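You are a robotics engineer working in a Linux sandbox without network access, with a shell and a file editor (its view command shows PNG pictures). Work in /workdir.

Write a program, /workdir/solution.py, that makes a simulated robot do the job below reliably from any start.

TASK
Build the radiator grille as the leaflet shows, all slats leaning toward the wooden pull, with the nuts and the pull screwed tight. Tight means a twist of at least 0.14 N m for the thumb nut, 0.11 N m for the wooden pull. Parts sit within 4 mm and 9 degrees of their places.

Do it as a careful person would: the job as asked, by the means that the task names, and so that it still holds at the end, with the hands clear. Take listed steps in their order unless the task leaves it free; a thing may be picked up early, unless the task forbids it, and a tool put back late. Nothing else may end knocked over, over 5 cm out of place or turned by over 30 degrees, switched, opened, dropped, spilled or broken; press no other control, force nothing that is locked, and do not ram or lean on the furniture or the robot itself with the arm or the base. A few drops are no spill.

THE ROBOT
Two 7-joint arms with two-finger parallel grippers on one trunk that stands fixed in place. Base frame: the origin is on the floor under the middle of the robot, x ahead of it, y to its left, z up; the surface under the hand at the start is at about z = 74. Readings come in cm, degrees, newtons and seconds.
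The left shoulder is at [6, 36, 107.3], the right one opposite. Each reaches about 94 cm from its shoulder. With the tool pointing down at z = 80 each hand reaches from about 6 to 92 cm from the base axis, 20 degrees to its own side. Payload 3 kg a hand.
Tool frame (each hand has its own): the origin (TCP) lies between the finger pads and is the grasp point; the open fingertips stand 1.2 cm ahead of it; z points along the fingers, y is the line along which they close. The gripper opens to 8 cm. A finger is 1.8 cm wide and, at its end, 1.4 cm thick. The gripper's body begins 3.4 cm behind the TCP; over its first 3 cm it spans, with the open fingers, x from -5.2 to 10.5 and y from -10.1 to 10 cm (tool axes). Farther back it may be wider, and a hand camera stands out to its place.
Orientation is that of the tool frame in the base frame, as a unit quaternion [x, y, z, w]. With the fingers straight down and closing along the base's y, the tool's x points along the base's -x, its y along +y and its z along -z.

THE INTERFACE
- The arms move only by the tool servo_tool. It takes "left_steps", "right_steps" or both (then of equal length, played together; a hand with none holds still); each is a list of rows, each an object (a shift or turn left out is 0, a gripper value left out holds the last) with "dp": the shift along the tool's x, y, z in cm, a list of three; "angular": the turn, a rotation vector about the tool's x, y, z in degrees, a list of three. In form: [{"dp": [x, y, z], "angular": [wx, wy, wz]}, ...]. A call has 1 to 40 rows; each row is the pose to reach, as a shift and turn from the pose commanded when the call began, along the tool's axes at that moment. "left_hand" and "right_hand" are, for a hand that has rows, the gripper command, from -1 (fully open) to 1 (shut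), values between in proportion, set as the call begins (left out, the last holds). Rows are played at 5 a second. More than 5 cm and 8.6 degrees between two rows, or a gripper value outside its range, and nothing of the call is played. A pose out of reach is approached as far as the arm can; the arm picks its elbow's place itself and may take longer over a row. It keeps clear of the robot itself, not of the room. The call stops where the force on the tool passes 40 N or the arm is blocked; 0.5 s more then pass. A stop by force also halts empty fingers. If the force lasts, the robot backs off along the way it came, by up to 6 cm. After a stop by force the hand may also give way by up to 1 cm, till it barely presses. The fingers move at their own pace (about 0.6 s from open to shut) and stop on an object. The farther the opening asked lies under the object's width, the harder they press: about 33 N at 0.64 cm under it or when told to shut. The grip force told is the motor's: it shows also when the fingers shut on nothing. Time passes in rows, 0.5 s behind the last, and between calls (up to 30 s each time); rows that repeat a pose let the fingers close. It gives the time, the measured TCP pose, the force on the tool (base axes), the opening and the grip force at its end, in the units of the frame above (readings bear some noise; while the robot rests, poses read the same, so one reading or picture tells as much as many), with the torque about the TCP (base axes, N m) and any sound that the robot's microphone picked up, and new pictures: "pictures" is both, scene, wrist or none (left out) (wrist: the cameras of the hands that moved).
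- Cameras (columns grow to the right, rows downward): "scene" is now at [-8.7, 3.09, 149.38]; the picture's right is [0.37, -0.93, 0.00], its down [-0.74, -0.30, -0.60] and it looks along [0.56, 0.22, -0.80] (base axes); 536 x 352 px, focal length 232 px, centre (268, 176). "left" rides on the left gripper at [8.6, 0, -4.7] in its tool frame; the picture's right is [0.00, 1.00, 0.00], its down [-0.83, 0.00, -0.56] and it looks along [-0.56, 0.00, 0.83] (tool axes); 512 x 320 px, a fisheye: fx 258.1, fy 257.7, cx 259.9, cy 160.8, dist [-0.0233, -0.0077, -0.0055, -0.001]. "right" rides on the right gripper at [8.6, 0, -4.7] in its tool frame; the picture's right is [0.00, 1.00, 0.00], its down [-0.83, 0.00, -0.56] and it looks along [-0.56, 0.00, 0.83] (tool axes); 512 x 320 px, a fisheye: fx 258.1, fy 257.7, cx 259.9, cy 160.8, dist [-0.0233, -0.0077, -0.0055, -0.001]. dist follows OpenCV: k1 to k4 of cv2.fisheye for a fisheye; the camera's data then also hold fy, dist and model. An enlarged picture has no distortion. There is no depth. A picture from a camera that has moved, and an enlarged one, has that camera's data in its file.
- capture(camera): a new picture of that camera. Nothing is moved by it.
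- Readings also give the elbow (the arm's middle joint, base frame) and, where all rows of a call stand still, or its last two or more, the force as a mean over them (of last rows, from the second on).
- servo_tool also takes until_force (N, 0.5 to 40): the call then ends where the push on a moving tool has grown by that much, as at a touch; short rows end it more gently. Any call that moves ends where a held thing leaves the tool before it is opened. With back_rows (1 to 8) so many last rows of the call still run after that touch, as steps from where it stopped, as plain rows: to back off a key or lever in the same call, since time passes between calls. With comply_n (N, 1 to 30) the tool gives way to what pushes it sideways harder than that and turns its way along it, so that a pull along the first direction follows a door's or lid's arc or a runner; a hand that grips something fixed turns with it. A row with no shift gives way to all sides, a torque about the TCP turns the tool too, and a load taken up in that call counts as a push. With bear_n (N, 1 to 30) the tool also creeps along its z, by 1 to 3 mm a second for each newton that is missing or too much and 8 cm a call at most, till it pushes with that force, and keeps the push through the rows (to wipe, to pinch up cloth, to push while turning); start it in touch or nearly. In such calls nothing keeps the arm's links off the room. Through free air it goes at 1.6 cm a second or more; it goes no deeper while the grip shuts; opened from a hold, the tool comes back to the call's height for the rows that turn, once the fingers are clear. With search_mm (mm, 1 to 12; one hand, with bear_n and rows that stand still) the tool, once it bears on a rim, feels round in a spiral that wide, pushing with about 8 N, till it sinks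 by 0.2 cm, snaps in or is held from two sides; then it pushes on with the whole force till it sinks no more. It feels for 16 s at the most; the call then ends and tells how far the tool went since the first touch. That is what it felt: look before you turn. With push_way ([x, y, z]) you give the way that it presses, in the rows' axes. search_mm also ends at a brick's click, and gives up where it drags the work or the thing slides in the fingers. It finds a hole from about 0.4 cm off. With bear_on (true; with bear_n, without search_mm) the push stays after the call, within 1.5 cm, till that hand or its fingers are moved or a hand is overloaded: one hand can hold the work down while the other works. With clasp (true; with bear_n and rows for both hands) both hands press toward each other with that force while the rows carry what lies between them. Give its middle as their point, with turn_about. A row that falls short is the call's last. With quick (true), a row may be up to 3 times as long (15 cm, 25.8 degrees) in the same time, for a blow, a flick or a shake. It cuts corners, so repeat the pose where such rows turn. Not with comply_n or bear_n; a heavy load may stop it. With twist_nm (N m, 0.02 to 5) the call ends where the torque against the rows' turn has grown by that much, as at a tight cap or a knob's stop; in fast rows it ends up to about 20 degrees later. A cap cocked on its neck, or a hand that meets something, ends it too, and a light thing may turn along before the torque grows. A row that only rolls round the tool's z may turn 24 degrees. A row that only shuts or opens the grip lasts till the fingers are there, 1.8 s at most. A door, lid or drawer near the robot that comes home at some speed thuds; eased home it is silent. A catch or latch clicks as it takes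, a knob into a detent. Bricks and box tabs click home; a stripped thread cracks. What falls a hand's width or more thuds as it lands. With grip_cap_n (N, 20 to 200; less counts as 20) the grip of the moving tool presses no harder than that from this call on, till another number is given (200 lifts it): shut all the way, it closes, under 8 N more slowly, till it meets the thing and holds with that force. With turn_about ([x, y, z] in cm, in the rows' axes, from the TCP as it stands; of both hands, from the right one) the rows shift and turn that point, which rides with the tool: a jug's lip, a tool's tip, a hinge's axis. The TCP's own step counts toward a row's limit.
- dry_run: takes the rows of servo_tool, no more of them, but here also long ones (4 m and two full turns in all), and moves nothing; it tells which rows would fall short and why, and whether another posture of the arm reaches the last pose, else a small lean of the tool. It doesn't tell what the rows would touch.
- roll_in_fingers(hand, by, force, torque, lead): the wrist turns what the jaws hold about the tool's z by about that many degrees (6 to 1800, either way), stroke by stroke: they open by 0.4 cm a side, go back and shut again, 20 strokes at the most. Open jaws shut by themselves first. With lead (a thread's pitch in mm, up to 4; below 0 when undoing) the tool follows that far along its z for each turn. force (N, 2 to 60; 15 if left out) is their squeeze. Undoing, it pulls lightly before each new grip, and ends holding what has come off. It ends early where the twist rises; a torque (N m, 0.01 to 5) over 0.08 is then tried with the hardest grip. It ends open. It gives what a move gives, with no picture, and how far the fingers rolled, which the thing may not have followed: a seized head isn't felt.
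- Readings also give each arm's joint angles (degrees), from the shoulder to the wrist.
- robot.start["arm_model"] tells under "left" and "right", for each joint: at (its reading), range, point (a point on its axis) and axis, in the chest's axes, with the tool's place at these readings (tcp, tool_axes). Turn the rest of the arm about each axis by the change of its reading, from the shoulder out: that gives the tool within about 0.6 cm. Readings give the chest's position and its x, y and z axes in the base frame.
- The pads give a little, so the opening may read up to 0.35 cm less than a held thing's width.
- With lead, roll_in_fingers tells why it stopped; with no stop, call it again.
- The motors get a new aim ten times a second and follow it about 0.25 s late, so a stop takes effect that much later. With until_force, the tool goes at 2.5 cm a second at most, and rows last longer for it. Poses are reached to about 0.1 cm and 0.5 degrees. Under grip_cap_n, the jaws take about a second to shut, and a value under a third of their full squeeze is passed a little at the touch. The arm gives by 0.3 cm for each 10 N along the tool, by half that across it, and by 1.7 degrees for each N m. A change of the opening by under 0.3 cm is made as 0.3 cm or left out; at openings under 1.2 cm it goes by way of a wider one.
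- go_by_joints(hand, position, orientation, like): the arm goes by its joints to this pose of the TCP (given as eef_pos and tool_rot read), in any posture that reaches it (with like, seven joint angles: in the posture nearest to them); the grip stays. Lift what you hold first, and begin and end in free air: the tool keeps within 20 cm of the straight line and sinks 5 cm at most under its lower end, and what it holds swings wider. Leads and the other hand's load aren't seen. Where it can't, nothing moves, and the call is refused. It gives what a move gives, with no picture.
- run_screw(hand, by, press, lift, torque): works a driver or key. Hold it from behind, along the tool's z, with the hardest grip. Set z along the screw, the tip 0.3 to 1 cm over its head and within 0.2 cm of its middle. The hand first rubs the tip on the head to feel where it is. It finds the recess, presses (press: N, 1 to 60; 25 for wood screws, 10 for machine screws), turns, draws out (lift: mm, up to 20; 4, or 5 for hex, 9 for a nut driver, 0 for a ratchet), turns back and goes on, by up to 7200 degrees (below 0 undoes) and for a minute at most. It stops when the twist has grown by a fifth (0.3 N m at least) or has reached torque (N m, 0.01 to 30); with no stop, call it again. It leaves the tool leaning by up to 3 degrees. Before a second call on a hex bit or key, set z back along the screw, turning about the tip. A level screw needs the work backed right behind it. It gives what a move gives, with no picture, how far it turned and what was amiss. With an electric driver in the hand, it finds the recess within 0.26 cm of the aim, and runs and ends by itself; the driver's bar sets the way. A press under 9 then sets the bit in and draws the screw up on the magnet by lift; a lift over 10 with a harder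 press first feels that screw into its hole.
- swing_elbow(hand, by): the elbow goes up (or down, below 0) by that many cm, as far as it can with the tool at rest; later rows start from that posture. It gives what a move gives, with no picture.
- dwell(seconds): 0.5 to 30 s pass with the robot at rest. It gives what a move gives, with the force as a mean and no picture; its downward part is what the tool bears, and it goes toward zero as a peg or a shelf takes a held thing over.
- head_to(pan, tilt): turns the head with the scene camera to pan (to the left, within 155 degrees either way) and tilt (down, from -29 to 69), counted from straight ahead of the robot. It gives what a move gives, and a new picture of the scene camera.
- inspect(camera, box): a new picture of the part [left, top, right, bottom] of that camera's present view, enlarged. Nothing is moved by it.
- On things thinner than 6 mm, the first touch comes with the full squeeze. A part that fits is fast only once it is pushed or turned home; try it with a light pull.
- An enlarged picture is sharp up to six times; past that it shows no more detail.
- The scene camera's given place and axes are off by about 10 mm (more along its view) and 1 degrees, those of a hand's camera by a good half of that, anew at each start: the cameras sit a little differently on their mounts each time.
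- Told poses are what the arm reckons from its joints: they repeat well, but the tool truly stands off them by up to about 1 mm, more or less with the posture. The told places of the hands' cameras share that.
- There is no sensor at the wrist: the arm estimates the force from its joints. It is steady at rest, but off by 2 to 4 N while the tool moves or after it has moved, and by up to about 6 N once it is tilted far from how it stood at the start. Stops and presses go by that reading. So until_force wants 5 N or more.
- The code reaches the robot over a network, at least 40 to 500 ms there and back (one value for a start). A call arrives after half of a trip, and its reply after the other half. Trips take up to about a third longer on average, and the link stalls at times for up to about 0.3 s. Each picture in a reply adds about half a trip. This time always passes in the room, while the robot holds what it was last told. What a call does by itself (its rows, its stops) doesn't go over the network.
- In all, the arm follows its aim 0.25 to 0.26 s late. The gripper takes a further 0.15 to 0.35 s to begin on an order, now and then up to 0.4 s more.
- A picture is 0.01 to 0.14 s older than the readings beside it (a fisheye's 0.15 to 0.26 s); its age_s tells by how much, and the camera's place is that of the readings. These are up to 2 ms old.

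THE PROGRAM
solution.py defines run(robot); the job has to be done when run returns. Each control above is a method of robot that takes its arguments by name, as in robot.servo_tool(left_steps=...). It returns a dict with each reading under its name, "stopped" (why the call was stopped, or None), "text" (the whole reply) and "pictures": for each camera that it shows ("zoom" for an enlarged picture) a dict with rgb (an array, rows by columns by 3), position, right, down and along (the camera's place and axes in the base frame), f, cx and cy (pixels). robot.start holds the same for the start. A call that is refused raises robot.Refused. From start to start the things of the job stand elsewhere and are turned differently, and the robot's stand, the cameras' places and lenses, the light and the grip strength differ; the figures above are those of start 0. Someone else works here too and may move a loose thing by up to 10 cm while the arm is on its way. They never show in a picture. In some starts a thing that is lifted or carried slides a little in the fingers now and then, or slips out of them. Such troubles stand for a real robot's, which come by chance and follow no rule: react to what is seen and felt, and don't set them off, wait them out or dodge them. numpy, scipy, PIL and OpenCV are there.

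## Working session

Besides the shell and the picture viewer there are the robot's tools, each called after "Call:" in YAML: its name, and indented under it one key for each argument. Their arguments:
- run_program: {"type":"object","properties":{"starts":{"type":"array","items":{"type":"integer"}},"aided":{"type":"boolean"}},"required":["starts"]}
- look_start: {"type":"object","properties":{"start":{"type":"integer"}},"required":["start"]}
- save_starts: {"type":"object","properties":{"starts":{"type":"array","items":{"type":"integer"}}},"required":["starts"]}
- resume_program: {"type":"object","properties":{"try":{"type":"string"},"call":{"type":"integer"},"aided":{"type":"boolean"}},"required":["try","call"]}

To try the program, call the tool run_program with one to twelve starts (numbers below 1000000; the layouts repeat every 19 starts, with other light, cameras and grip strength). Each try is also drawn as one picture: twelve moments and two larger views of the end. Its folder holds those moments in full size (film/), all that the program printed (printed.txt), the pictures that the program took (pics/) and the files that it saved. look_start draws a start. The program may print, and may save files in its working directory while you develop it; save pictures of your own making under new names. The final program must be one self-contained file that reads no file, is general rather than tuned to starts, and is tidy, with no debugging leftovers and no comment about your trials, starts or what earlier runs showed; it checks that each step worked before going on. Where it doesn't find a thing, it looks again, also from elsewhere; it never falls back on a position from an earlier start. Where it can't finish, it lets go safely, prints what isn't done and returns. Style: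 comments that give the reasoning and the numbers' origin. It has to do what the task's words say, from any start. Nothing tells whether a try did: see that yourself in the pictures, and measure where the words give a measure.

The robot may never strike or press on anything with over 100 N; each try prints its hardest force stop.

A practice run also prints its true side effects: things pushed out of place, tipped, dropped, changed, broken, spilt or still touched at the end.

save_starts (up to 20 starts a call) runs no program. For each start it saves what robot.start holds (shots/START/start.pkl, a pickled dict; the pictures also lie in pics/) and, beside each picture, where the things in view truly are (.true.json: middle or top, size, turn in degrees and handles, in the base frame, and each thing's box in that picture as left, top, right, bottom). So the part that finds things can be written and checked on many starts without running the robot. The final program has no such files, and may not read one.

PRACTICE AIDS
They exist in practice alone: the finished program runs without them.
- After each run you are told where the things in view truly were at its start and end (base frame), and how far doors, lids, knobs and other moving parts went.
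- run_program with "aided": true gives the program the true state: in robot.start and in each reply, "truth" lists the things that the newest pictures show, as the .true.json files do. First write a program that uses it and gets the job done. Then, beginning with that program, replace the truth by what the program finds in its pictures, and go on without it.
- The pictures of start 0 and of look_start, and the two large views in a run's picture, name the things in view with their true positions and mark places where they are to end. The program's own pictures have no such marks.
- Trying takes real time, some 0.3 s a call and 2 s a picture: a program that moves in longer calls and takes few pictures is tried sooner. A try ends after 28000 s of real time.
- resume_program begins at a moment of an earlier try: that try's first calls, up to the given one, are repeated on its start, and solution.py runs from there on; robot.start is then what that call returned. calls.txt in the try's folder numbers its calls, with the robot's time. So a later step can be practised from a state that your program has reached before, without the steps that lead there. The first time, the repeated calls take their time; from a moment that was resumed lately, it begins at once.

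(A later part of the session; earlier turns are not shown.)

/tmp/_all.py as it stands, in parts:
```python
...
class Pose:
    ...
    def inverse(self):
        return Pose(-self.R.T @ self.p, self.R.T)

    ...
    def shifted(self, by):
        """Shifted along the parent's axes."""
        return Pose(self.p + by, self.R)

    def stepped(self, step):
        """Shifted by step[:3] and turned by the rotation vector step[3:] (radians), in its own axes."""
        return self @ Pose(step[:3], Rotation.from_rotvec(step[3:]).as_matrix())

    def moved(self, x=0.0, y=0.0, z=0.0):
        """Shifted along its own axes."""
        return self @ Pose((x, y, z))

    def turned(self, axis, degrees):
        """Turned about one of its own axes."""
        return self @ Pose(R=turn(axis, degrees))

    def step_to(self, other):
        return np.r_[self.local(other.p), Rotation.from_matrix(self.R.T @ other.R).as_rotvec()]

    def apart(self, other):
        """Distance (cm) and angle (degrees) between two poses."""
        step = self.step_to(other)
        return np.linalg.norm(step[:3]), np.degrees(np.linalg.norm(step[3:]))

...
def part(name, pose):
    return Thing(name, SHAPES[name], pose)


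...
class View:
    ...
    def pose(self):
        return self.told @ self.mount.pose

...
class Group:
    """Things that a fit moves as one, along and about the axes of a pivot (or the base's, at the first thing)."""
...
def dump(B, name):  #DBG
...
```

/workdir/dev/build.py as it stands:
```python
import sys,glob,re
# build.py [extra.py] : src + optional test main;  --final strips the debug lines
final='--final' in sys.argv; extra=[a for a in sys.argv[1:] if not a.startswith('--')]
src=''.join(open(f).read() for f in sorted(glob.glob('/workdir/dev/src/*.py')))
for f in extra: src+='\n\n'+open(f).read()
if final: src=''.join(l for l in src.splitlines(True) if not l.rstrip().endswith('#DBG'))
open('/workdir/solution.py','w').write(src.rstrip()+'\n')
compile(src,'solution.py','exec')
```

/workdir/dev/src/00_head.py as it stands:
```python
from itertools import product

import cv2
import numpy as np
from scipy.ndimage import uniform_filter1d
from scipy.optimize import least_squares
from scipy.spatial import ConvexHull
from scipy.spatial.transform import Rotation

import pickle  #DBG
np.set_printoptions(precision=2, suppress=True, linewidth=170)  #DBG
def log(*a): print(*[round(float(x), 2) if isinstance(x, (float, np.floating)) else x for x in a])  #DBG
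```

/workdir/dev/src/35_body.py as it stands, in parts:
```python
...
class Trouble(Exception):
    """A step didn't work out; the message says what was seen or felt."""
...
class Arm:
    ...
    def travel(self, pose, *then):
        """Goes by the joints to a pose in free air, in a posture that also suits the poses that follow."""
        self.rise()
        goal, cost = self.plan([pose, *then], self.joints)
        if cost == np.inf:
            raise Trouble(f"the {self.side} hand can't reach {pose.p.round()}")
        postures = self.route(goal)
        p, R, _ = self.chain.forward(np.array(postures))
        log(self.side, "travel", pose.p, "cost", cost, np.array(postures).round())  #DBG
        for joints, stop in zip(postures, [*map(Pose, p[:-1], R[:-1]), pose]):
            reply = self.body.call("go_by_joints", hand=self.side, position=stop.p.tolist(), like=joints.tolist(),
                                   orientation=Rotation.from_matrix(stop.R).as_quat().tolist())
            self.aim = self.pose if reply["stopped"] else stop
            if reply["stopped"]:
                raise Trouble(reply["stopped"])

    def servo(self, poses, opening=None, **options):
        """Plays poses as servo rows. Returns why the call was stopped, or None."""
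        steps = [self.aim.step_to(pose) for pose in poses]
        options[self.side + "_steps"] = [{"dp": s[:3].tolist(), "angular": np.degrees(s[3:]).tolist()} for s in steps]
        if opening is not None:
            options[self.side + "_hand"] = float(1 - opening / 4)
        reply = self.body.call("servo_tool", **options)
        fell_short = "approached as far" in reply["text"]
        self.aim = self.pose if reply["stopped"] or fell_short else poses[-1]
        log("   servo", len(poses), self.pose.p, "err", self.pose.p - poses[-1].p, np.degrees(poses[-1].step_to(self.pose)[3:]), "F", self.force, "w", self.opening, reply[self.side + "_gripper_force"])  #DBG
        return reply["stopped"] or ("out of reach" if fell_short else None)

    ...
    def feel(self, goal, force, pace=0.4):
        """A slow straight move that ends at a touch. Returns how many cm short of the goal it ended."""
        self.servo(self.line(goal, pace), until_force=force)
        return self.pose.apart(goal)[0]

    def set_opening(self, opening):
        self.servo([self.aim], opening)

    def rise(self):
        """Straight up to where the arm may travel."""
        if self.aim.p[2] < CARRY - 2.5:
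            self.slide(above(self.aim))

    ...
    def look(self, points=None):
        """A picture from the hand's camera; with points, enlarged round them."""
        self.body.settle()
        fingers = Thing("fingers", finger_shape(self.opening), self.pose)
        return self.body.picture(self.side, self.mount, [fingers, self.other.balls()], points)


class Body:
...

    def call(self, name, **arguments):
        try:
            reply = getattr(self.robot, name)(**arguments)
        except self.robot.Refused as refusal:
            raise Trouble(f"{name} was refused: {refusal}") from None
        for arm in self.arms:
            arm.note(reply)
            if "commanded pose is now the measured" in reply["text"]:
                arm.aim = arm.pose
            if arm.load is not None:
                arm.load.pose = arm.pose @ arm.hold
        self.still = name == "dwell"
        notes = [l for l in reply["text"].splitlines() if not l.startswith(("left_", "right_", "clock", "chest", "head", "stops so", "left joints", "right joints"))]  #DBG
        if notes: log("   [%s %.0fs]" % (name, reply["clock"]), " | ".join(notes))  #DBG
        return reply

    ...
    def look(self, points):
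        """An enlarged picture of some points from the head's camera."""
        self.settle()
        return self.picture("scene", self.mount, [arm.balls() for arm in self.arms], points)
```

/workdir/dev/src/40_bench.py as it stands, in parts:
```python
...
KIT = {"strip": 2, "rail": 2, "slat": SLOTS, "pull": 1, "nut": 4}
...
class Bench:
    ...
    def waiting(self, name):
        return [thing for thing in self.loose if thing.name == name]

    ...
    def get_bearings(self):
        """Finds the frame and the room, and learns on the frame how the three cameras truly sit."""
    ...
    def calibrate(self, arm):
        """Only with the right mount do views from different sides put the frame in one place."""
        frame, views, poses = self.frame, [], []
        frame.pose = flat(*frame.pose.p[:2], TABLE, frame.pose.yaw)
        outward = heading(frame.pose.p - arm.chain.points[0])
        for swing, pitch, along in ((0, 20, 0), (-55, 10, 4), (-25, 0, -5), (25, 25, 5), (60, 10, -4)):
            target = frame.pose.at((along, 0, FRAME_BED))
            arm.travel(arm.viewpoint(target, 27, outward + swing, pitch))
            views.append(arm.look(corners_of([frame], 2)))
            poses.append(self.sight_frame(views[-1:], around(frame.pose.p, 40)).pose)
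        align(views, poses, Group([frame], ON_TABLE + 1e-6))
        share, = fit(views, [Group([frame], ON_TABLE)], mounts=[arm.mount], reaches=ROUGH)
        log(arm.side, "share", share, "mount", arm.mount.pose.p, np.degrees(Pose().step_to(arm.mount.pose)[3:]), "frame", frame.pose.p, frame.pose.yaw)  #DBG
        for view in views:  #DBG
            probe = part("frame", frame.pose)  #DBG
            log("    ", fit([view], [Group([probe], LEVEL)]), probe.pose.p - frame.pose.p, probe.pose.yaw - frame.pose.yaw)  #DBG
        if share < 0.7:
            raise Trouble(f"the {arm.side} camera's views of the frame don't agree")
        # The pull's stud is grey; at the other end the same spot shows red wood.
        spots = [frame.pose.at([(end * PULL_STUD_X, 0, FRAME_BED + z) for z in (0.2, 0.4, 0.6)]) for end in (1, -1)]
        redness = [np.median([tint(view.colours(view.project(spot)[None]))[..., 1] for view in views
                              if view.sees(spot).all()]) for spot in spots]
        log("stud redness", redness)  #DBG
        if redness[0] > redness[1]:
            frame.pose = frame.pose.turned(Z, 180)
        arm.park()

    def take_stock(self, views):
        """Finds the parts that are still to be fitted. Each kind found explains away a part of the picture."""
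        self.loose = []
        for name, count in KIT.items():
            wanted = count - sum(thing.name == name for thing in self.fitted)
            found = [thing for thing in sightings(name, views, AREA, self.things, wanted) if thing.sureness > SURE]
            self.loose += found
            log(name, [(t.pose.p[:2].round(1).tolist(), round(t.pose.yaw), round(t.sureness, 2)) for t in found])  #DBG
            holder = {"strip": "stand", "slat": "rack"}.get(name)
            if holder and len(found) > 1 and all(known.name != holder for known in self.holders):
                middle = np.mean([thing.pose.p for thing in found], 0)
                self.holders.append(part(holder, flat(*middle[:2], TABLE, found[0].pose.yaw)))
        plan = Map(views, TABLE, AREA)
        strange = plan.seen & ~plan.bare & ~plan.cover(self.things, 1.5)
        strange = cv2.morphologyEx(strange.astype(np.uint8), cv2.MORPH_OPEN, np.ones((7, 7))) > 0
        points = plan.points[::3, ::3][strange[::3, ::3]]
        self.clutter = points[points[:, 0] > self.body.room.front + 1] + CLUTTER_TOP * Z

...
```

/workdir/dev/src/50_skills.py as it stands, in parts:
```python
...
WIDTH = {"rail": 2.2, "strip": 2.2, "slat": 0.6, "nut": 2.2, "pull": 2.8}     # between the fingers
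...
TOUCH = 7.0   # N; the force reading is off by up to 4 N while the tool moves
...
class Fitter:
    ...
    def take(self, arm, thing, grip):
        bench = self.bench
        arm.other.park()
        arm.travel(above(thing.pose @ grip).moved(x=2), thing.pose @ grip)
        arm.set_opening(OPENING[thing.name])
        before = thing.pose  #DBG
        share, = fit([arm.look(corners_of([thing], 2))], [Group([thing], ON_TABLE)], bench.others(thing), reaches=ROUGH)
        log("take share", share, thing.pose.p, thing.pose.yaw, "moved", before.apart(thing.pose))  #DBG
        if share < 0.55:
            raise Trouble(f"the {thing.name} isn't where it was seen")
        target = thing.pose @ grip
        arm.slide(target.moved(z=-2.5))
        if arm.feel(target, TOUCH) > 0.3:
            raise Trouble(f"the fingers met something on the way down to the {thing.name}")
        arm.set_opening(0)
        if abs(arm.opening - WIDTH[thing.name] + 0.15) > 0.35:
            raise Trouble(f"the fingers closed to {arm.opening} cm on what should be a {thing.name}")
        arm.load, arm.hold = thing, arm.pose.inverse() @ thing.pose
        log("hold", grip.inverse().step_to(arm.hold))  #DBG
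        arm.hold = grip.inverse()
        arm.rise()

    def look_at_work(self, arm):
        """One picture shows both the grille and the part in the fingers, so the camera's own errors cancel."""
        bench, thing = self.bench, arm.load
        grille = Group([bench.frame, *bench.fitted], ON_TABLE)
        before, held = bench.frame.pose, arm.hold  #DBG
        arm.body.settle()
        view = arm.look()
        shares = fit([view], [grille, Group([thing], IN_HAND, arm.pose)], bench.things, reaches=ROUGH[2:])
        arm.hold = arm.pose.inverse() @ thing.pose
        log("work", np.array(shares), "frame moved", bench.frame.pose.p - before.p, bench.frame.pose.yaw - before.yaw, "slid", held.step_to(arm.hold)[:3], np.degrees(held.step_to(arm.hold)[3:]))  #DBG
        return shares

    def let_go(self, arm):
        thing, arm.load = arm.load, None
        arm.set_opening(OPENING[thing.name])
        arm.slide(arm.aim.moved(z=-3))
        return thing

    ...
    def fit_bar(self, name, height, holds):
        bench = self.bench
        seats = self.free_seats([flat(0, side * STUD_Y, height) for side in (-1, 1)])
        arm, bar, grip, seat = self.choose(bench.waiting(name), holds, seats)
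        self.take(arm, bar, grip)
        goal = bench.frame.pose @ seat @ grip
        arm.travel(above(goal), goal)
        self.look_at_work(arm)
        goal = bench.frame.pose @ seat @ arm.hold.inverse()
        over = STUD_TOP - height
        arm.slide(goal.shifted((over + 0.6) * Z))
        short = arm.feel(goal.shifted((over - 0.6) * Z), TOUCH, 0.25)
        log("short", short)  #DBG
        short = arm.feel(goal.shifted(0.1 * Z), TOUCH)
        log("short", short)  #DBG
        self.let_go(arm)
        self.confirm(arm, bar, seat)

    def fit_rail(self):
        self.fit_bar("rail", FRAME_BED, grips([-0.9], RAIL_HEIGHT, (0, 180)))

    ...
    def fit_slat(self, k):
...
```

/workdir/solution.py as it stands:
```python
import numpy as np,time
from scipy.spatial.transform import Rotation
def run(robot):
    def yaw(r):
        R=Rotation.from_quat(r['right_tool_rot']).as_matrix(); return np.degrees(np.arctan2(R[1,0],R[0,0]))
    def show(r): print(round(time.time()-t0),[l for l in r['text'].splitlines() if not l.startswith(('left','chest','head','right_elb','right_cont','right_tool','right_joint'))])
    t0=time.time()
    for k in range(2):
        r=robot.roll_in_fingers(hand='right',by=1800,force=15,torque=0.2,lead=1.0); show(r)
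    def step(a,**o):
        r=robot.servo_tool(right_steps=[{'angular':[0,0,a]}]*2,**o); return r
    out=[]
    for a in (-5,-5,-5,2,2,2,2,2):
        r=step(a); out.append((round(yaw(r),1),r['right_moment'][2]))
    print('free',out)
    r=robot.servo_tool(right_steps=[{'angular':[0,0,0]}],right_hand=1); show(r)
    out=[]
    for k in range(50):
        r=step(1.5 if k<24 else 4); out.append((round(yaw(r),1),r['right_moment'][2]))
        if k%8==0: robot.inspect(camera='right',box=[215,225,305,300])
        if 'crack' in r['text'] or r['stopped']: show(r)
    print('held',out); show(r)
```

View /workdir/out/a.png

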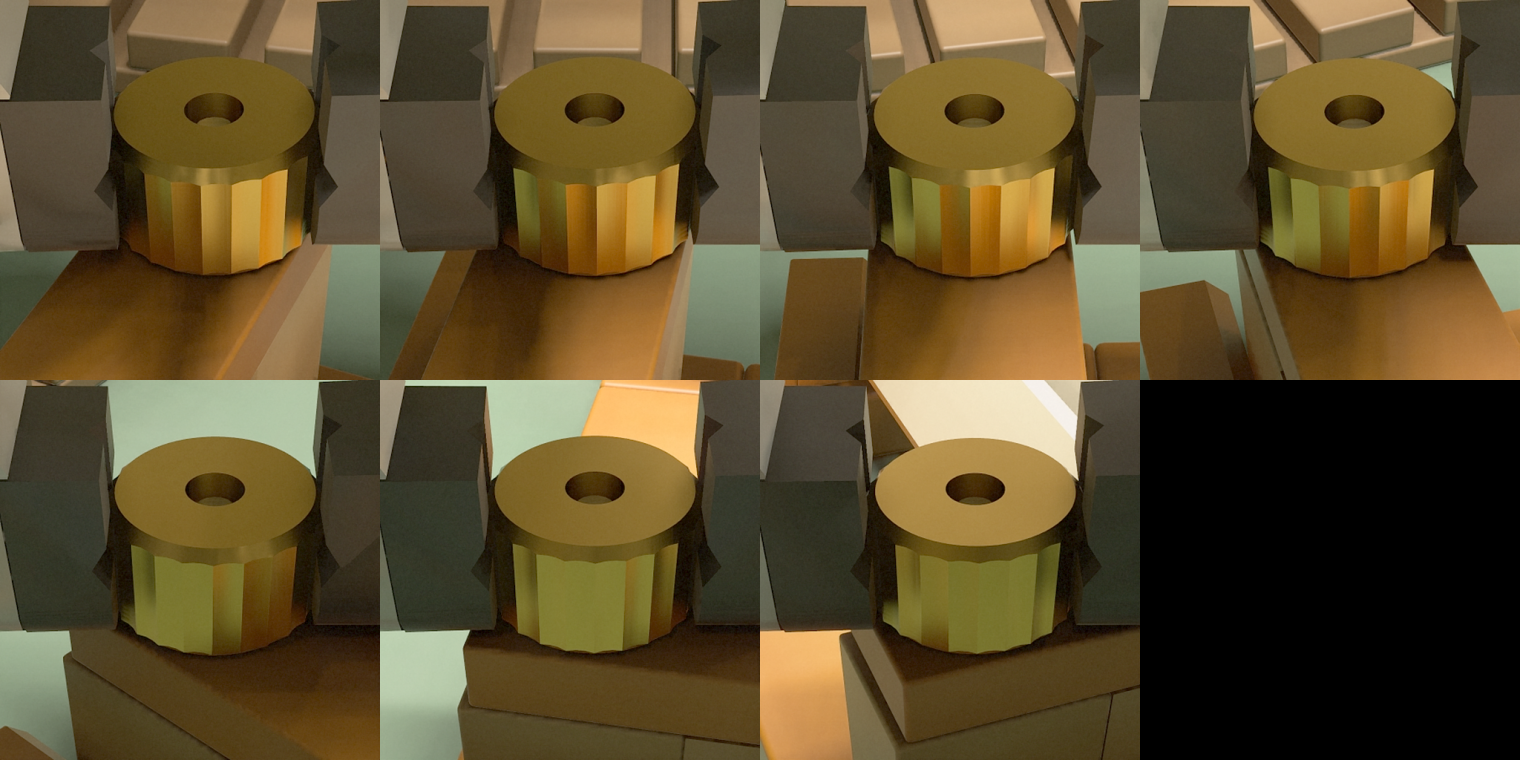

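```bash
cd /workdir/dev; python3 - <<'E'
p='src/35_body.py'; s=open(p).read()
s=s.replace('''        reply = self.body.call("servo_tool", **options)
        fell_short = "approached as far" in reply["text"]
        self.aim = self.pose if reply["stopped"] or fell_short else poses[-1]
''','''        way = [self.aim, *poses]
        reply = self.body.call("servo_tool", **options)
        fell_short = "approached as far" in reply["text"]
        self.aim = self.pose if reply["stopped"] or fell_short else poses[-1]
        if "on the row's line" in reply["text"]:  # after a touch, the robot's own aim stays on the way it was given
            way = [a.stepped(a.step_to(b) * t) for a, b in zip(way, poses) for t in np.linspace(0, 1, 13)]
            self.aim = min(way, key=lambda pose: np.hypot(*np.multiply(pose.apart(self.pose), (1, 0.1))))
''')
s=s.replace('''        log("   servo", len(poses)''','''        self.body.trace("   servo", len(poses)''')
s=s.replace('''        log(self.side, "travel", pose.p''','''        self.body.trace(self.side, "travel", pose.p''')
s=s.replace('''    def call(self, name, **arguments):''','''    def trace(self, *a):  #DBG
        with open("trace.txt", "a") as f: print(round(getattr(self, "clock", 0)), *a, file=f)  #DBG
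    def call(self, name, **arguments):''')
s=s.replace('''        if notes: log("   [%s %.0fs]" % (name, reply["clock"]), " | ".join(notes))  #DBG''','''        self.clock = reply["clock"]  #DBG
        if notes: log("   [%s %.0fs]" % (name, reply["clock"]), " | ".join(notes)[:230])  #DBG''')
open(p,'w').write(s)

p='src/00_head.py'; s=open(p).read()
s=s.replace('''def log(*a): print(*[round(float(x), 2) if isinstance(x, (float, np.floating)) else x for x in a])  #DBG''','''def log(*a):  #DBG
    for name in ("log.txt", "trace.txt"):  #DBG
        with open(name, "a") as f: print(*[round(float(x), 2) if isinstance(x, (float, np.floating)) else x for x in a], file=f)  #DBG''')
open(p,'w').write(s)

p='src/50_skills.py'; s=open(p).read()
s=s.replace('''        short = arm.feel(goal.shifted((over - 0.6) * Z), TOUCH, 0.25)
        log("short", short)  #DBG
        short = arm.feel(goal.shifted(0.1 * Z), TOUCH)
        log("short", short)  #DBG
''','''        # The holes are 2 mm wider than the studs, and can catch on a stud's tip or where its thread ends.
        goal = goal.shifted(0.1 * Z)
        for attempt in range(6):
            short = arm.feel(goal, TOUCH, 0.5 if attempt else 0.3)
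            log("short", short)  #DBG
            if short < 0.15:
                break
            self.wiggle(arm, 0.2 + 0.04 * attempt)
        else:
            raise Trouble(f"the {name} stays {short:.1f} cm above its place")
''')
s=s.replace('''    def let_go(self, arm):''','''    def wiggle(self, arm, reach):
        """Feels round in a small spiral with a light push: the arm gives 0.15 cm for 5 N."""
        start = arm.aim.moved(z=0.15)
        angles = np.arange(1, 21) * np.pi / 4
        radii = np.linspace(0.08, reach, len(angles))
        arm.servo([*(start.moved(r * np.cos(a), r * np.sin(a)).turned(Z, 2 * reach * np.sin(0.6 * a))
                     for r, a in zip(radii, angles)), start])

    def check_load(self, arm):
        thing = arm.load
        if abs(arm.opening - WIDTH[thing.name] + 0.15) > 0.3:
            raise Trouble(f"the fingers stand at {arm.opening} cm: the {thing.name} isn't held as it should be")

    def let_go(self, arm):''')
s=s.replace('''        arm.set_opening(0)
        if abs(arm.opening - WIDTH[thing.name] + 0.15) > 0.35:
            raise Trouble(f"the fingers closed to {arm.opening} cm on what should be a {thing.name}")
        arm.load, arm.hold = thing, arm.pose.inverse() @ thing.pose
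        log("hold", grip.inverse().step_to(arm.hold))  #DBG
        arm.hold = grip.inverse()
        arm.rise()
''','''        arm.set_opening(0)
        arm.load, arm.hold = thing, grip.inverse()
        self.check_load(arm)
        arm.rise()
        self.check_load(arm)
''')
s=s.replace('''        grille = Group([bench.frame, *bench.fitted], ON_TABLE)
''','''        self.check_load(arm)
        grille = Group([bench.frame, *bench.fitted], ON_TABLE)
''')
s=s.replace("bench.things, reaches=ROUGH[2:])","bench.things, reaches=ROUGH)")
s=s.replace('''"moved", before.apart(thing.pose))''','''"moved", np.array(before.apart(thing.pose)))''')
open(p,'w').write(s)
p='src/40_bench.py'; s=open(p).read()
s=s.replace('''        for view in views:  #DBG
            probe = part("frame", frame.pose)  #DBG
            log("    ", fit([view], [Group([probe], LEVEL)]), probe.pose.p - frame.pose.p, probe.pose.yaw - frame.pose.yaw)  #DBG
''','')
s=s.replace('''log("stud redness", redness)''','''log("stud redness", np.array(redness))''')
s=s.replace("round(t.sureness, 2))","round(float(t.sureness), 2))")
open(p,'w').write(s)
E
cat > t5.py <<'E'
def run(robot):
    import time,traceback
    t0=time.time()
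    F=Fitter(robot)
    try:
        F.bench.get_bearings()
        dump(F,'s0.pkl'); print({n:len(F.bench.waiting(n)) for n in KIT})
        for k in range(2): F.fit_rail()
        dump(F,'s1.pkl')
        for k in range(2): F.fit_slat(k)
        dump(F,'s2.pkl')
    except Trouble as e:
        print('TROUBLE',F.body.clock,e); log('TROUBLE',e); dump(F,'trouble.pkl')
        for a in F.body.arms: a.look()
    print('real',round(t0%10000),round(time.time()-t0))
E
python3 build.py t5.py; (for i in 1 2 3 4 5 6; do sleep 60; top -b -n1 | head -12 | tail -6; done > /tmp/top.txt 2>&1 &)
```

```text
(no output)
```

Call:
run_program:
  starts: [0,1,2,4,5,6,7,8]

```text
start 0: the program ran to its end; ended at 98 s after 65 calls; force stops 0; side effects: none; picture: runs/022_start0/film.png
truly, at the start (base frame, cm): grille frame middle [53.7, 25.5, 77.1], turned -97.0 degrees; slotted rail middle [32.1, 30.2, 75.5], turned -86.0 degrees; cover strip middle [49.5, 2.2, 75.6], turned 0.0 degrees; slotted rail middle [37.9, 26.8, 75.5], turned -90.0 degrees; cover strip middle [49.5, -3.2, 75.6], turned 0.0 degrees; louvre slat middle [35.1, 60.9, 75.8], turned -7.0 degrees; louvre slat middle [38.0, 60.5, 75.8], turned -7.0 degrees; louvre slat middle [41.0, 60.1, 75.8], turned -7.0 degrees; louvre slat middle [44.0, 59.8, 75.8], turned -7.0 degrees; louvre slat middle [47.0, 59.4, 75.8], turned -7.0 degrees; louvre slat middle [50.0, 59.0, 75.8], turned -7.0 degrees; louvre slat middle [52.9, 58.7, 75.8], turned -7.0 degrees; louvre slat middle [55.9, 58.3, 75.8], turned -7.0 degrees; louvre slat middle [58.9, 57.9, 75.8], turned -7.0 degrees; louvre slat middle [61.9, 57.6, 75.8], turned -7.0 degrees; louvre slat middle [64.8, 57.2, 75.8], turned -7.0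 degrees
truly, at the end (base frame, cm): grille frame middle [53.7, 25.5, 77.1], turned -97.0 degrees; slotted rail middle [32.1, 30.2, 75.5], turned -86.0 degrees; cover strip middle [49.5, 2.2, 75.6], turned 0.0 degrees; slotted rail middle [46.4, 26.4, 76.9], turned -97.0 degrees; cover strip middle [49.5, -3.2, 75.6], turned 0.0 degrees; louvre slat middle [35.1, 60.9, 75.8], turned -7.0 degrees; louvre slat middle [38.0, 60.5, 75.8], turned -7.0 degrees; louvre slat middle [41.0, 60.1, 75.8], turned -7.0 degrees; louvre slat middle [44.0, 59.8, 75.8], turned -7.0 degrees; louvre slat middle [47.0, 59.4, 75.8], turned -7.0 degrees; louvre slat middle [50.0, 59.0, 75.8], turned -7.0 degrees; louvre slat middle [52.9, 58.7, 75.8], turned -7.0 degrees; louvre slat middle [55.9, 58.3, 75.8], turned -7.0 degrees; louvre slat middle [58.9, 57.9, 75.8], turned -7.0 degrees; louvre slat middle [61.9, 57.6, 75.8], turned -7.0 degrees; louvre slat middle [64.8, 57.2, 75.8], turned -7.0 degrees
{'strip': 2, 'rail': 2, 'slat': 11, 'pull': 1, 'nut': 4}
TROUBLE 97.5 neither hand reaches both a rail and its place
real 5161 139

start 1: the program ran to its end; ended at 37 s after 29 calls; force stops 0; side effects: none; picture: runs/022_start1/film.png
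truly, at the start (base frame, cm): grille frame middle [60.0, 16.5, 77.1], turned -95.0 degrees; slotted rail middle [36.1, 25.5, 75.5], turned -88.0 degrees; cover strip middle [53.4, -9.4, 75.6], turned 2.0 degrees; slotted rail middle [44.2, 15.1, 75.5], turned -87.0 degrees; cover strip middle [53.6, -14.8, 75.6], turned 2.0 degrees; louvre slat middle [43.5, 48.8, 75.8], turned -2.0 degrees; louvre slat middle [46.5, 48.7, 75.8], turned -2.0 degrees; louvre slat middle [49.5, 48.6, 75.8], turned -2.0 degrees; louvre slat middle [52.5, 48.5, 75.8], turned -2.0 degrees; louvre slat middle [55.5, 48.5, 75.8], turned -2.0 degrees; louvre slat middle [58.5, 48.4, 75.8], turned -2.0 degrees; louvre slat middle [61.5, 48.3, 75.8], turned -2.0 degrees; louvre slat middle [64.5, 48.2, 75.8], turned -2.0 degrees; louvre slat middle [67.5, 48.1, 75.8], turned -2.0 degrees; louvre slat middle [70.5, 48.0, 75.8], turned -2.0 degrees; louvre slat middle [73.5, 47.9, 75.8], turned -2.0 degrees
truly, at the end (base frame, cm): grille frame middle [60.0, 16.5, 77.1], turned -95.0 degrees; slotted rail middle [36.1, 25.5, 75.5], turned -88.0 degrees; cover strip middle [53.4, -9.4, 75.6], turned 2.0 degrees; slotted rail middle [44.2, 15.1, 75.5], turned -87.0 degrees; cover strip middle [53.6, -14.8, 75.6], turned 2.0 degrees; louvre slat middle [43.5, 48.8, 75.8], turned -2.0 degrees; louvre slat middle [46.5, 48.7, 75.8], turned -2.0 degrees; louvre slat middle [49.5, 48.6, 75.8], turned -2.0 degrees; louvre slat middle [52.5, 48.5, 75.8], turned -2.0 degrees; louvre slat middle [55.5, 48.5, 75.8], turned -2.0 degrees; louvre slat middle [58.5, 48.4, 75.8], turned -2.0 degrees; louvre slat middle [61.5, 48.3, 75.8], turned -2.0 degrees; louvre slat middle [64.5, 48.2, 75.8],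 turned -2.0 degrees; louvre slat middle [67.5, 48.1, 75.8], turned -2.0 degrees; louvre slat middle [70.5, 48.0, 75.8], turned -2.0 degrees; louvre slat middle [73.5, 47.9, 75.8], turned -2.0 degrees
TROUBLE 35.3 the frame isn't to be seen
real 5136 61

start 2: the program ran to its end; ended at 50 s after 38 calls; force stops 0; side effects: none; picture: runs/022_start2/film.png
truly, at the start (base frame, cm): grille frame middle [53.1, 21.8, 77.1], turned -92.0 degrees; slotted rail middle [32.7, 28.0, 75.5], turned -98.0 degrees; cover strip middle [49.5, -2.8, 75.6], turned 0.0 degrees; slotted rail middle [39.0, 20.0, 75.5], turned -90.0 degrees; cover strip middle [49.5, -8.2, 75.6], turned 0.0 degrees; louvre slat middle [34.1, 57.3, 75.8], turned -7.0 degrees; louvre slat middle [37.0, 57.0, 75.8], turned -7.0 degrees; louvre slat middle [40.0, 56.6, 75.8], turned -7.0 degrees; louvre slat middle [43.0, 56.3, 75.8], turned -7.0 degrees; louvre slat middle [46.0, 56.0, 75.8], turned -7.0 degrees; louvre slat middle [49.0, 55.6, 75.8], turned -7.0 degrees; louvre slat middle [51.9, 55.3, 75.8], turned -7.0 degrees; louvre slat middle [54.9, 54.9, 75.8], turned -7.0 degrees; louvre slat middle [57.9, 54.6, 75.8], turned -7.0 degrees; louvre slat middle [60.9, 54.2, 75.8], turned -7.0 degrees; louvre slat middle [63.9, 53.9, 75.8], turned -7.0 degrees
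truly, at the end (base frame, cm): grille frame middle [53.1, 21.8, 77.1], turned -92.0 degrees; slotted rail middle [32.7, 28.0, 75.5], turned -98.0 degrees; cover strip middle [49.5, -2.8, 75.6], turned 0.0 degrees; slotted rail middle [39.0, 20.0, 75.5], turned -90.0 degrees; cover strip middle [49.5, -8.2, 75.6], turned 0.0 degrees; louvre slat middle [34.1, 57.3, 75.8], turned -7.0 degrees; louvre slat middle [37.0, 57.0, 75.8], turned -7.0 degrees; louvre slat middle [40.0, 56.6, 75.8], turned -7.0 degrees; louvre slat middle [43.0, 56.3, 75.8], turned -7.0 degrees; louvre slat middle [46.0, 56.0, 75.8], turned -7.0 degrees; louvre slat middle [49.0, 55.6, 75.8], turned -7.0 degrees; louvre slat middle [51.9, 55.3, 75.8], turned -7.0 degrees; louvre slat middle [54.9, 54.9, 75.8], turned -7.0 degrees; louvre slat middle [57.9, 54.6, 75.8], turned -7.0 degrees; louvre slat middle [60.9, 54.2, 75.8], turned -7.0 degrees; louvre slat middle [63.9, 53.9, 75.8], turned -7.0 degrees
TROUBLE 48.6 the frame isn't to be seen
real 5137 78

start 4: the program ran to its end; ended at 190 s after 122 calls; force stops 0; side effects: none; picture: runs/022_start4/film.png
truly, at the start (base frame, cm): grille frame middle [62.0, 16.0, 77.1], turned -90.0 degrees; slotted rail middle [36.4, 20.8, 75.5], turned -90.0 degrees; cover strip middle [58.2, -8.4, 75.6], turned -1.0 degrees; slotted rail middle [43.9, 14.3, 75.5], turned -91.0 degrees; cover strip middle [58.1, -13.8, 75.6], turned -1.0 degrees; louvre slat middle [36.8, 49.5, 75.8], turned 1.0 degrees; louvre slat middle [39.8, 49.5, 75.8], turned 1.0 degrees; louvre slat middle [42.8, 49.6, 75.8], turned 1.0 degrees; louvre slat middle [45.8, 49.6, 75.8], turned 1.0 degrees; louvre slat middle [48.8, 49.7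, 75.8], turned 1.0 degrees; louvre slat middle [51.8, 49.7, 75.8], turned 1.0 degrees; louvre slat middle [54.8, 49.8, 75.8], turned 1.0 degrees; louvre slat middle [57.8, 49.8, 75.8], turned 1.0 degrees; louvre slat middle [60.8, 49.9, 75.8], turned 1.0 degrees; louvre slat middle [63.8, 49.9, 75.8], turned 1.0 degrees; louvre slat middle [66.8, 50.0, 75.8], turned 1.0 degrees
truly, at the end (base frame, cm): grille frame middle [61.9, 15.9, 77.1], turned -91.0 degrees; slotted rail middle [54.5, 15.9, 76.9], turned -91.0 degrees; cover strip middle [58.2, -8.4, 75.6], turned -1.0 degrees; slotted rail middle [69.3, 15.8, 76.9], turned -91.0 degrees; cover strip middle [58.1, -13.8, 75.6], turned -1.0 degrees; louvre slat middle [36.8, 49.5, 75.8], turned 1.0 degrees; louvre slat middle [39.8, 49.5, 75.8], turned 1.0 degrees; louvre slat middle [42.8, 49.6, 75.8], turned 1.0 degrees; louvre slat middle [45.8, 49.6, 75.8], turned 1.0 degrees; louvre slat middle [48.8, 49.7, 75.8], turned 1.0 degrees; louvre slat middle [51.8, 49.7, 75.8], turned 1.0 degrees; louvre slat middle [62.0, 28.8, 77.1], turned 89.0 degrees; louvre slat middle [62.0, 26.2, 77.1], turned 89.0 degrees; louvre slat middle [60.8, 49.9, 75.8], turned 1.0 degrees; louvre slat middle [63.8, 49.9, 75.8], turned 1.0 degrees; louvre slat middle [66.8, 50.0, 75.8], turned 1.0 degrees
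{'strip': 2, 'rail': 2, 'slat': 11, 'pull': 1, 'nut': 4}
real 5162 263

start 5: the program ran to its end; ended at 84 s after 54 calls; force stops 1, the hardest at 40 N; side effects: rg rail1 is still touched; picture: runs/022_start5/film.png
truly, at the start (base frame, cm): grille frame middle [57.5, 11.4, 77.1], turned 99.0 degrees; slotted rail middle [33.0, 15.9, 75.5], turned -82.0 degrees; cover strip middle [49.6, -12.3, 75.6], turned 1.0 degrees; slotted rail middle [39.8, 9.7, 75.5], turned -89.0 degrees; cover strip middle [49.7, -17.7, 75.6], turned 1.0 degrees; louvre slat middle [37.9, 45.2, 75.8], turned -8.0 degrees; louvre slat middle [40.9, 44.8, 75.8], turned -8.0 degrees; louvre slat middle [43.8, 44.4, 75.8], turned -8.0 degrees; louvre slat middle [46.8, 44.0, 75.8], turned -8.0 degrees; louvre slat middle [49.8, 43.6, 75.8], turned -8.0 degrees; louvre slat middle [52.8, 43.2, 75.8], turned -8.0 degrees; louvre slat middle [55.7, 42.8, 75.8], turned -8.0 degrees; louvre slat middle [58.7, 42.4, 75.8], turned -8.0 degrees; louvre slat middle [61.7, 42.0, 75.8], turned -8.0 degrees; louvre slat middle [64.7, 41.6, 75.8], turned -8.0 degrees; louvre slat middle [67.6, 41.2, 75.8], turned -8.0 degrees
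truly, at the end (base frame, cm): grille frame middle [57.5, 11.4, 77.1], turned 99.0 degrees; slotted rail middle [33.8, 7.0, 75.5], turned -82.0 degrees; cover strip middle [49.6, -12.3, 75.6], turned 1.0 degrees; slotted rail middle [39.8, 9.7, 75.5], turned -89.0 degrees; cover strip middle [49.7, -17.7, 75.6], turned 1.0 degrees; louvre slat middle [37.9, 45.2, 75.8], turned -8.0 degrees; louvre slat middle [40.9, 44.8, 75.8], turned -8.0 degrees; louvre slat middle [43.8, 44.4, 75.8], turned -8.0 degrees; louvre slat middle [46.8, 44.0, 75.8], turned -8.0 degrees; louvre slat middle [49.8, 43.6, 75.8], turned -8.0 degrees; louvre slat middle [52.8, 43.2, 75.8], turned -8.0 degrees; louvre slat middle [55.7, 42.8, 75.8], turned -8.0 degrees; louvre slat middle [58.7, 42.4, 75.8], turned -8.0 degrees; louvre slat middle [61.7, 42.0, 75.8], turned -8.0 degrees; louvre slat middle [64.7, 41.6, 75.8], turned -8.0 degrees; louvre slat middle [67.6, 41.2, 75.8], turned -8.0 degrees
{'strip': 2, 'rail': 2, 'slat': 11, 'pull': 1, 'nut': 4}
TROUBLE 81.8 the fingers met something on the way down to the rail
real 5130 119

start 6: the program ran to its end; ended at 163 s after 89 calls; force stops 0; side effects: none; picture: runs/022_start6/film.png
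truly, at the start (base frame, cm): grille frame middle [62.9, 15.1, 77.1], turned -94.0 degrees; slotted rail middle [43.7, 19.3, 75.5], turned -91.0 degrees; cover strip middle [59.5, -7.8, 75.6], turned 0.0 degrees; slotted rail middle [48.7, 13.4, 75.5], turned -91.0 degrees; cover strip middle [59.5, -13.2, 75.6], turned 0.0 degrees; louvre slat middle [52.9, 53.1, 75.8], turned -11.0 degrees; louvre slat middle [55.8, 52.5, 75.8], turned -11.0 degrees; louvre slat middle [58.8, 51.9, 75.8], turned -11.0 degrees; louvre slat middle [61.7, 51.4, 75.8], turned -11.0 degrees; louvre slat middle [64.6, 50.8, 75.8], turned -11.0 degrees; louvre slat middle [67.6, 50.2, 75.8], turned -11.0 degrees; louvre slat middle [70.5, 49.6, 75.8], turned -11.0 degrees; louvre slat middle [73.5, 49.0, 75.8], turned -11.0 degrees; louvre slat middle [76.4, 48.4, 75.8], turned -11.0 degrees; louvre slat middle [79.4, 47.8, 75.8], turned -11.0 degrees; louvre slat middle [82.3, 47.2, 75.8], turned -11.0 degrees
truly, at the end (base frame, cm): grille frame middle [62.9, 15.1, 77.1], turned -94.0 degrees; slotted rail middle [70.3, 14.6, 76.9], turned -94.0 degrees; cover strip middle [59.5, -7.8, 75.6], turned 0.0 degrees; slotted rail middle [55.5, 15.5, 76.9], turned -94.0 degrees; cover strip middle [59.5, -13.2, 75.6], turned 0.0 degrees; louvre slat middle [52.9, 53.1, 75.8], turned -11.0 degrees; louvre slat middle [55.8, 52.5, 75.8], turned -11.0 degrees; louvre slat middle [58.8, 51.9, 75.8], turned -11.0 degrees; louvre slat middle [61.7, 51.4, 75.8], turned -11.0 degrees; louvre slat middle [64.6, 50.8, 75.8], turned -11.0 degrees; louvre slat middle [67.6, 50.2, 75.8], turned -11.0 degrees; louvre slat middle [70.5, 49.6, 75.8], turned -11.0 degrees; louvre slat middle [73.5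, 49.0, 75.8], turned -11.0 degrees; louvre slat middle [76.4, 48.4, 75.8], turned -11.0 degrees; louvre slat middle [79.4, 47.8, 75.8], turned -11.0 degrees; louvre slat middle [82.3, 47.2, 75.8], turned -11.0 degrees
{'strip': 2, 'rail': 2, 'slat': 11, 'pull': 1, 'nut': 4}
TROUBLE 160.8 the slat isn't where it was seen
real 5171 205

start 7: the program ran to its end; ended at 204 s after 124 calls; force stops 0; side effects: none; picture: runs/022_start7/film.png
truly, at the start (base frame, cm): grille frame middle [48.5, 21.2, 77.1], turned -94.0 degrees; slotted rail middle [27.4, 23.8, 75.5], turned -86.0 degrees; cover strip middle [45.0, -2.2, 75.6], turned -4.0 degrees; slotted rail middle [33.4, 20.4, 75.5], turned -88.0 degrees; cover strip middle [44.7, -7.6, 75.6], turned -4.0 degrees; louvre slat middle [34.0, 55.2, 75.8], turned 4.0 degrees; louvre slat middle [37.0, 55.4, 75.8], turned 4.0 degrees; louvre slat middle [40.0, 55.6, 75.8], turned 4.0 degrees; louvre slat middle [43.0, 55.8, 75.8], turned 4.0 degrees; louvre slat middle [46.0, 56.1, 75.8], turned 4.0 degrees; louvre slat middle [49.0, 56.3, 75.8], turned 4.0 degrees; louvre slat middle [52.0, 56.5, 75.8], turned 4.0 degrees; louvre slat middle [54.9, 56.8, 75.8], turned 4.0 degrees; louvre slat middle [57.9, 57.0, 75.8], turned 4.0 degrees; louvre slat middle [60.9, 57.2, 75.8], turned 4.0 degrees; louvre slat middle [63.9, 57.4, 75.8], turned 4.0 degrees
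truly, at the end (base frame, cm): grille frame middle [48.6, 21.3, 77.1], turned -94.0 degrees; slotted rail middle [56.0, 20.8, 76.9], turned -94.0 degrees; cover strip middle [45.0, -2.2, 75.6], turned -4.0 degrees; slotted rail middle [41.2, 21.8, 76.9], turned -94.0 degrees; cover strip middle [44.7, -7.6, 75.6], turned -4.0 degrees; louvre slat middle [34.1, 55.1, 75.8], turned 4.0 degrees; louvre slat middle [37.1, 55.4, 75.8], turned 4.0 degrees; louvre slat middle [40.1, 55.6, 75.8], turned 4.0 degrees; louvre slat middle [43.1, 55.8, 75.8], turned 4.0 degrees; louvre slat middle [46.1, 56.1, 75.8], turned 4.0 degrees; louvre slat middle [49.1, 56.3, 75.8], turned 4.0 degrees; louvre slat middle [52.1, 56.5, 75.8], turned 4.0 degrees; louvre slat middle [55.1, 56.8, 75.8], turned 4.0 degrees; louvre slat middle [49.3, 31.6, 77.1], turned 86.0 degrees; louvre slat middle [61.0, 57.2, 75.8], turned 4.0 degrees; louvre slat middle [49.5, 34.2, 77.1], turned 86.0 degrees
{'strip': 2, 'rail': 2, 'slat': 11, 'pull': 1, 'nut': 4}
real 5135 289

start 8: the program ran to its end; ended at 185 s after 118 calls; force stops 0; side effects: none; picture: runs/022_start8/film.png
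truly, at the start (base frame, cm): grille frame middle [53.8, 10.0, 77.1], turned -88.0 degrees; slotted rail middle [26.9, 14.0, 75.5], turned -89.0 degrees; cover strip middle [42.8, -13.2, 75.6], turned 3.0 degrees; slotted rail middle [35.6, 10.9, 75.5], turned -87.0 degrees; cover strip middle [43.1, -18.6, 75.6], turned 3.0 degrees; louvre slat middle [27.0, 46.8, 75.8], turned -12.0 degrees; louvre slat middle [30.0, 46.2, 75.8], turned -12.0 degrees; louvre slat middle [32.9, 45.6, 75.8], turned -12.0 degrees; louvre slat middle [35.8, 44.9, 75.8], turned -12.0 degrees; louvre slat middle [38.8, 44.3, 75.8], turned -12.0 degrees; louvre slat middle [41.7, 43.7, 75.8], turned -12.0 degrees; louvre slat middle [44.6, 43.0, 75.8], turned -12.0 degrees; louvre slat middle [47.6, 42.4, 75.8], turned -12.0 degrees; louvre slat middle [50.5, 41.7, 75.8], turned -12.0 degrees; louvre slat middle [53.4, 41.1, 75.8], turned -12.0 degrees; louvre slat middle [56.4, 40.5, 75.8], turned -12.0 degrees
truly, at the end (base frame, cm): grille frame middle [53.8, 10.0, 77.1], turned -88.0 degrees; slotted rail middle [61.2, 10.2, 76.9], turned -88.0 degrees; cover strip middle [42.8, -13.2, 75.6], turned 3.0 degrees; slotted rail middle [46.4, 9.7, 76.9], turned -88.0 degrees; cover strip middle [43.1, -18.6, 75.6], turned 3.0 degrees; louvre slat middle [27.1, 46.8, 75.8], turned -12.0 degrees; louvre slat middle [30.0, 46.2, 75.8], turned -12.0 degrees; louvre slat middle [32.9, 45.6, 75.8], turned -12.0 degrees; louvre slat middle [35.8, 44.9, 75.8], turned -12.0 degrees; louvre slat middle [38.8, 44.3, 75.8], turned -12.0 degrees; louvre slat middle [41.7, 43.7, 75.8], turned -12.0 degrees; louvre slat middle [44.6, 43.0, 75.8], turned -12.0 degrees; louvre slat middle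 [47.6, 42.4, 75.8], turned -12.0 degrees; louvre slat middle [50.5, 41.7, 75.8], turned -12.0 degrees; louvre slat middle [53.5, 20.4, 77.1], turned -88.0 degrees; louvre slat middle [53.3, 22.9, 77.1], turned -88.0 degrees
{'strip': 2, 'rail': 2, 'slat': 9, 'pull': 1, 'nut': 4}
real 5170 235
```

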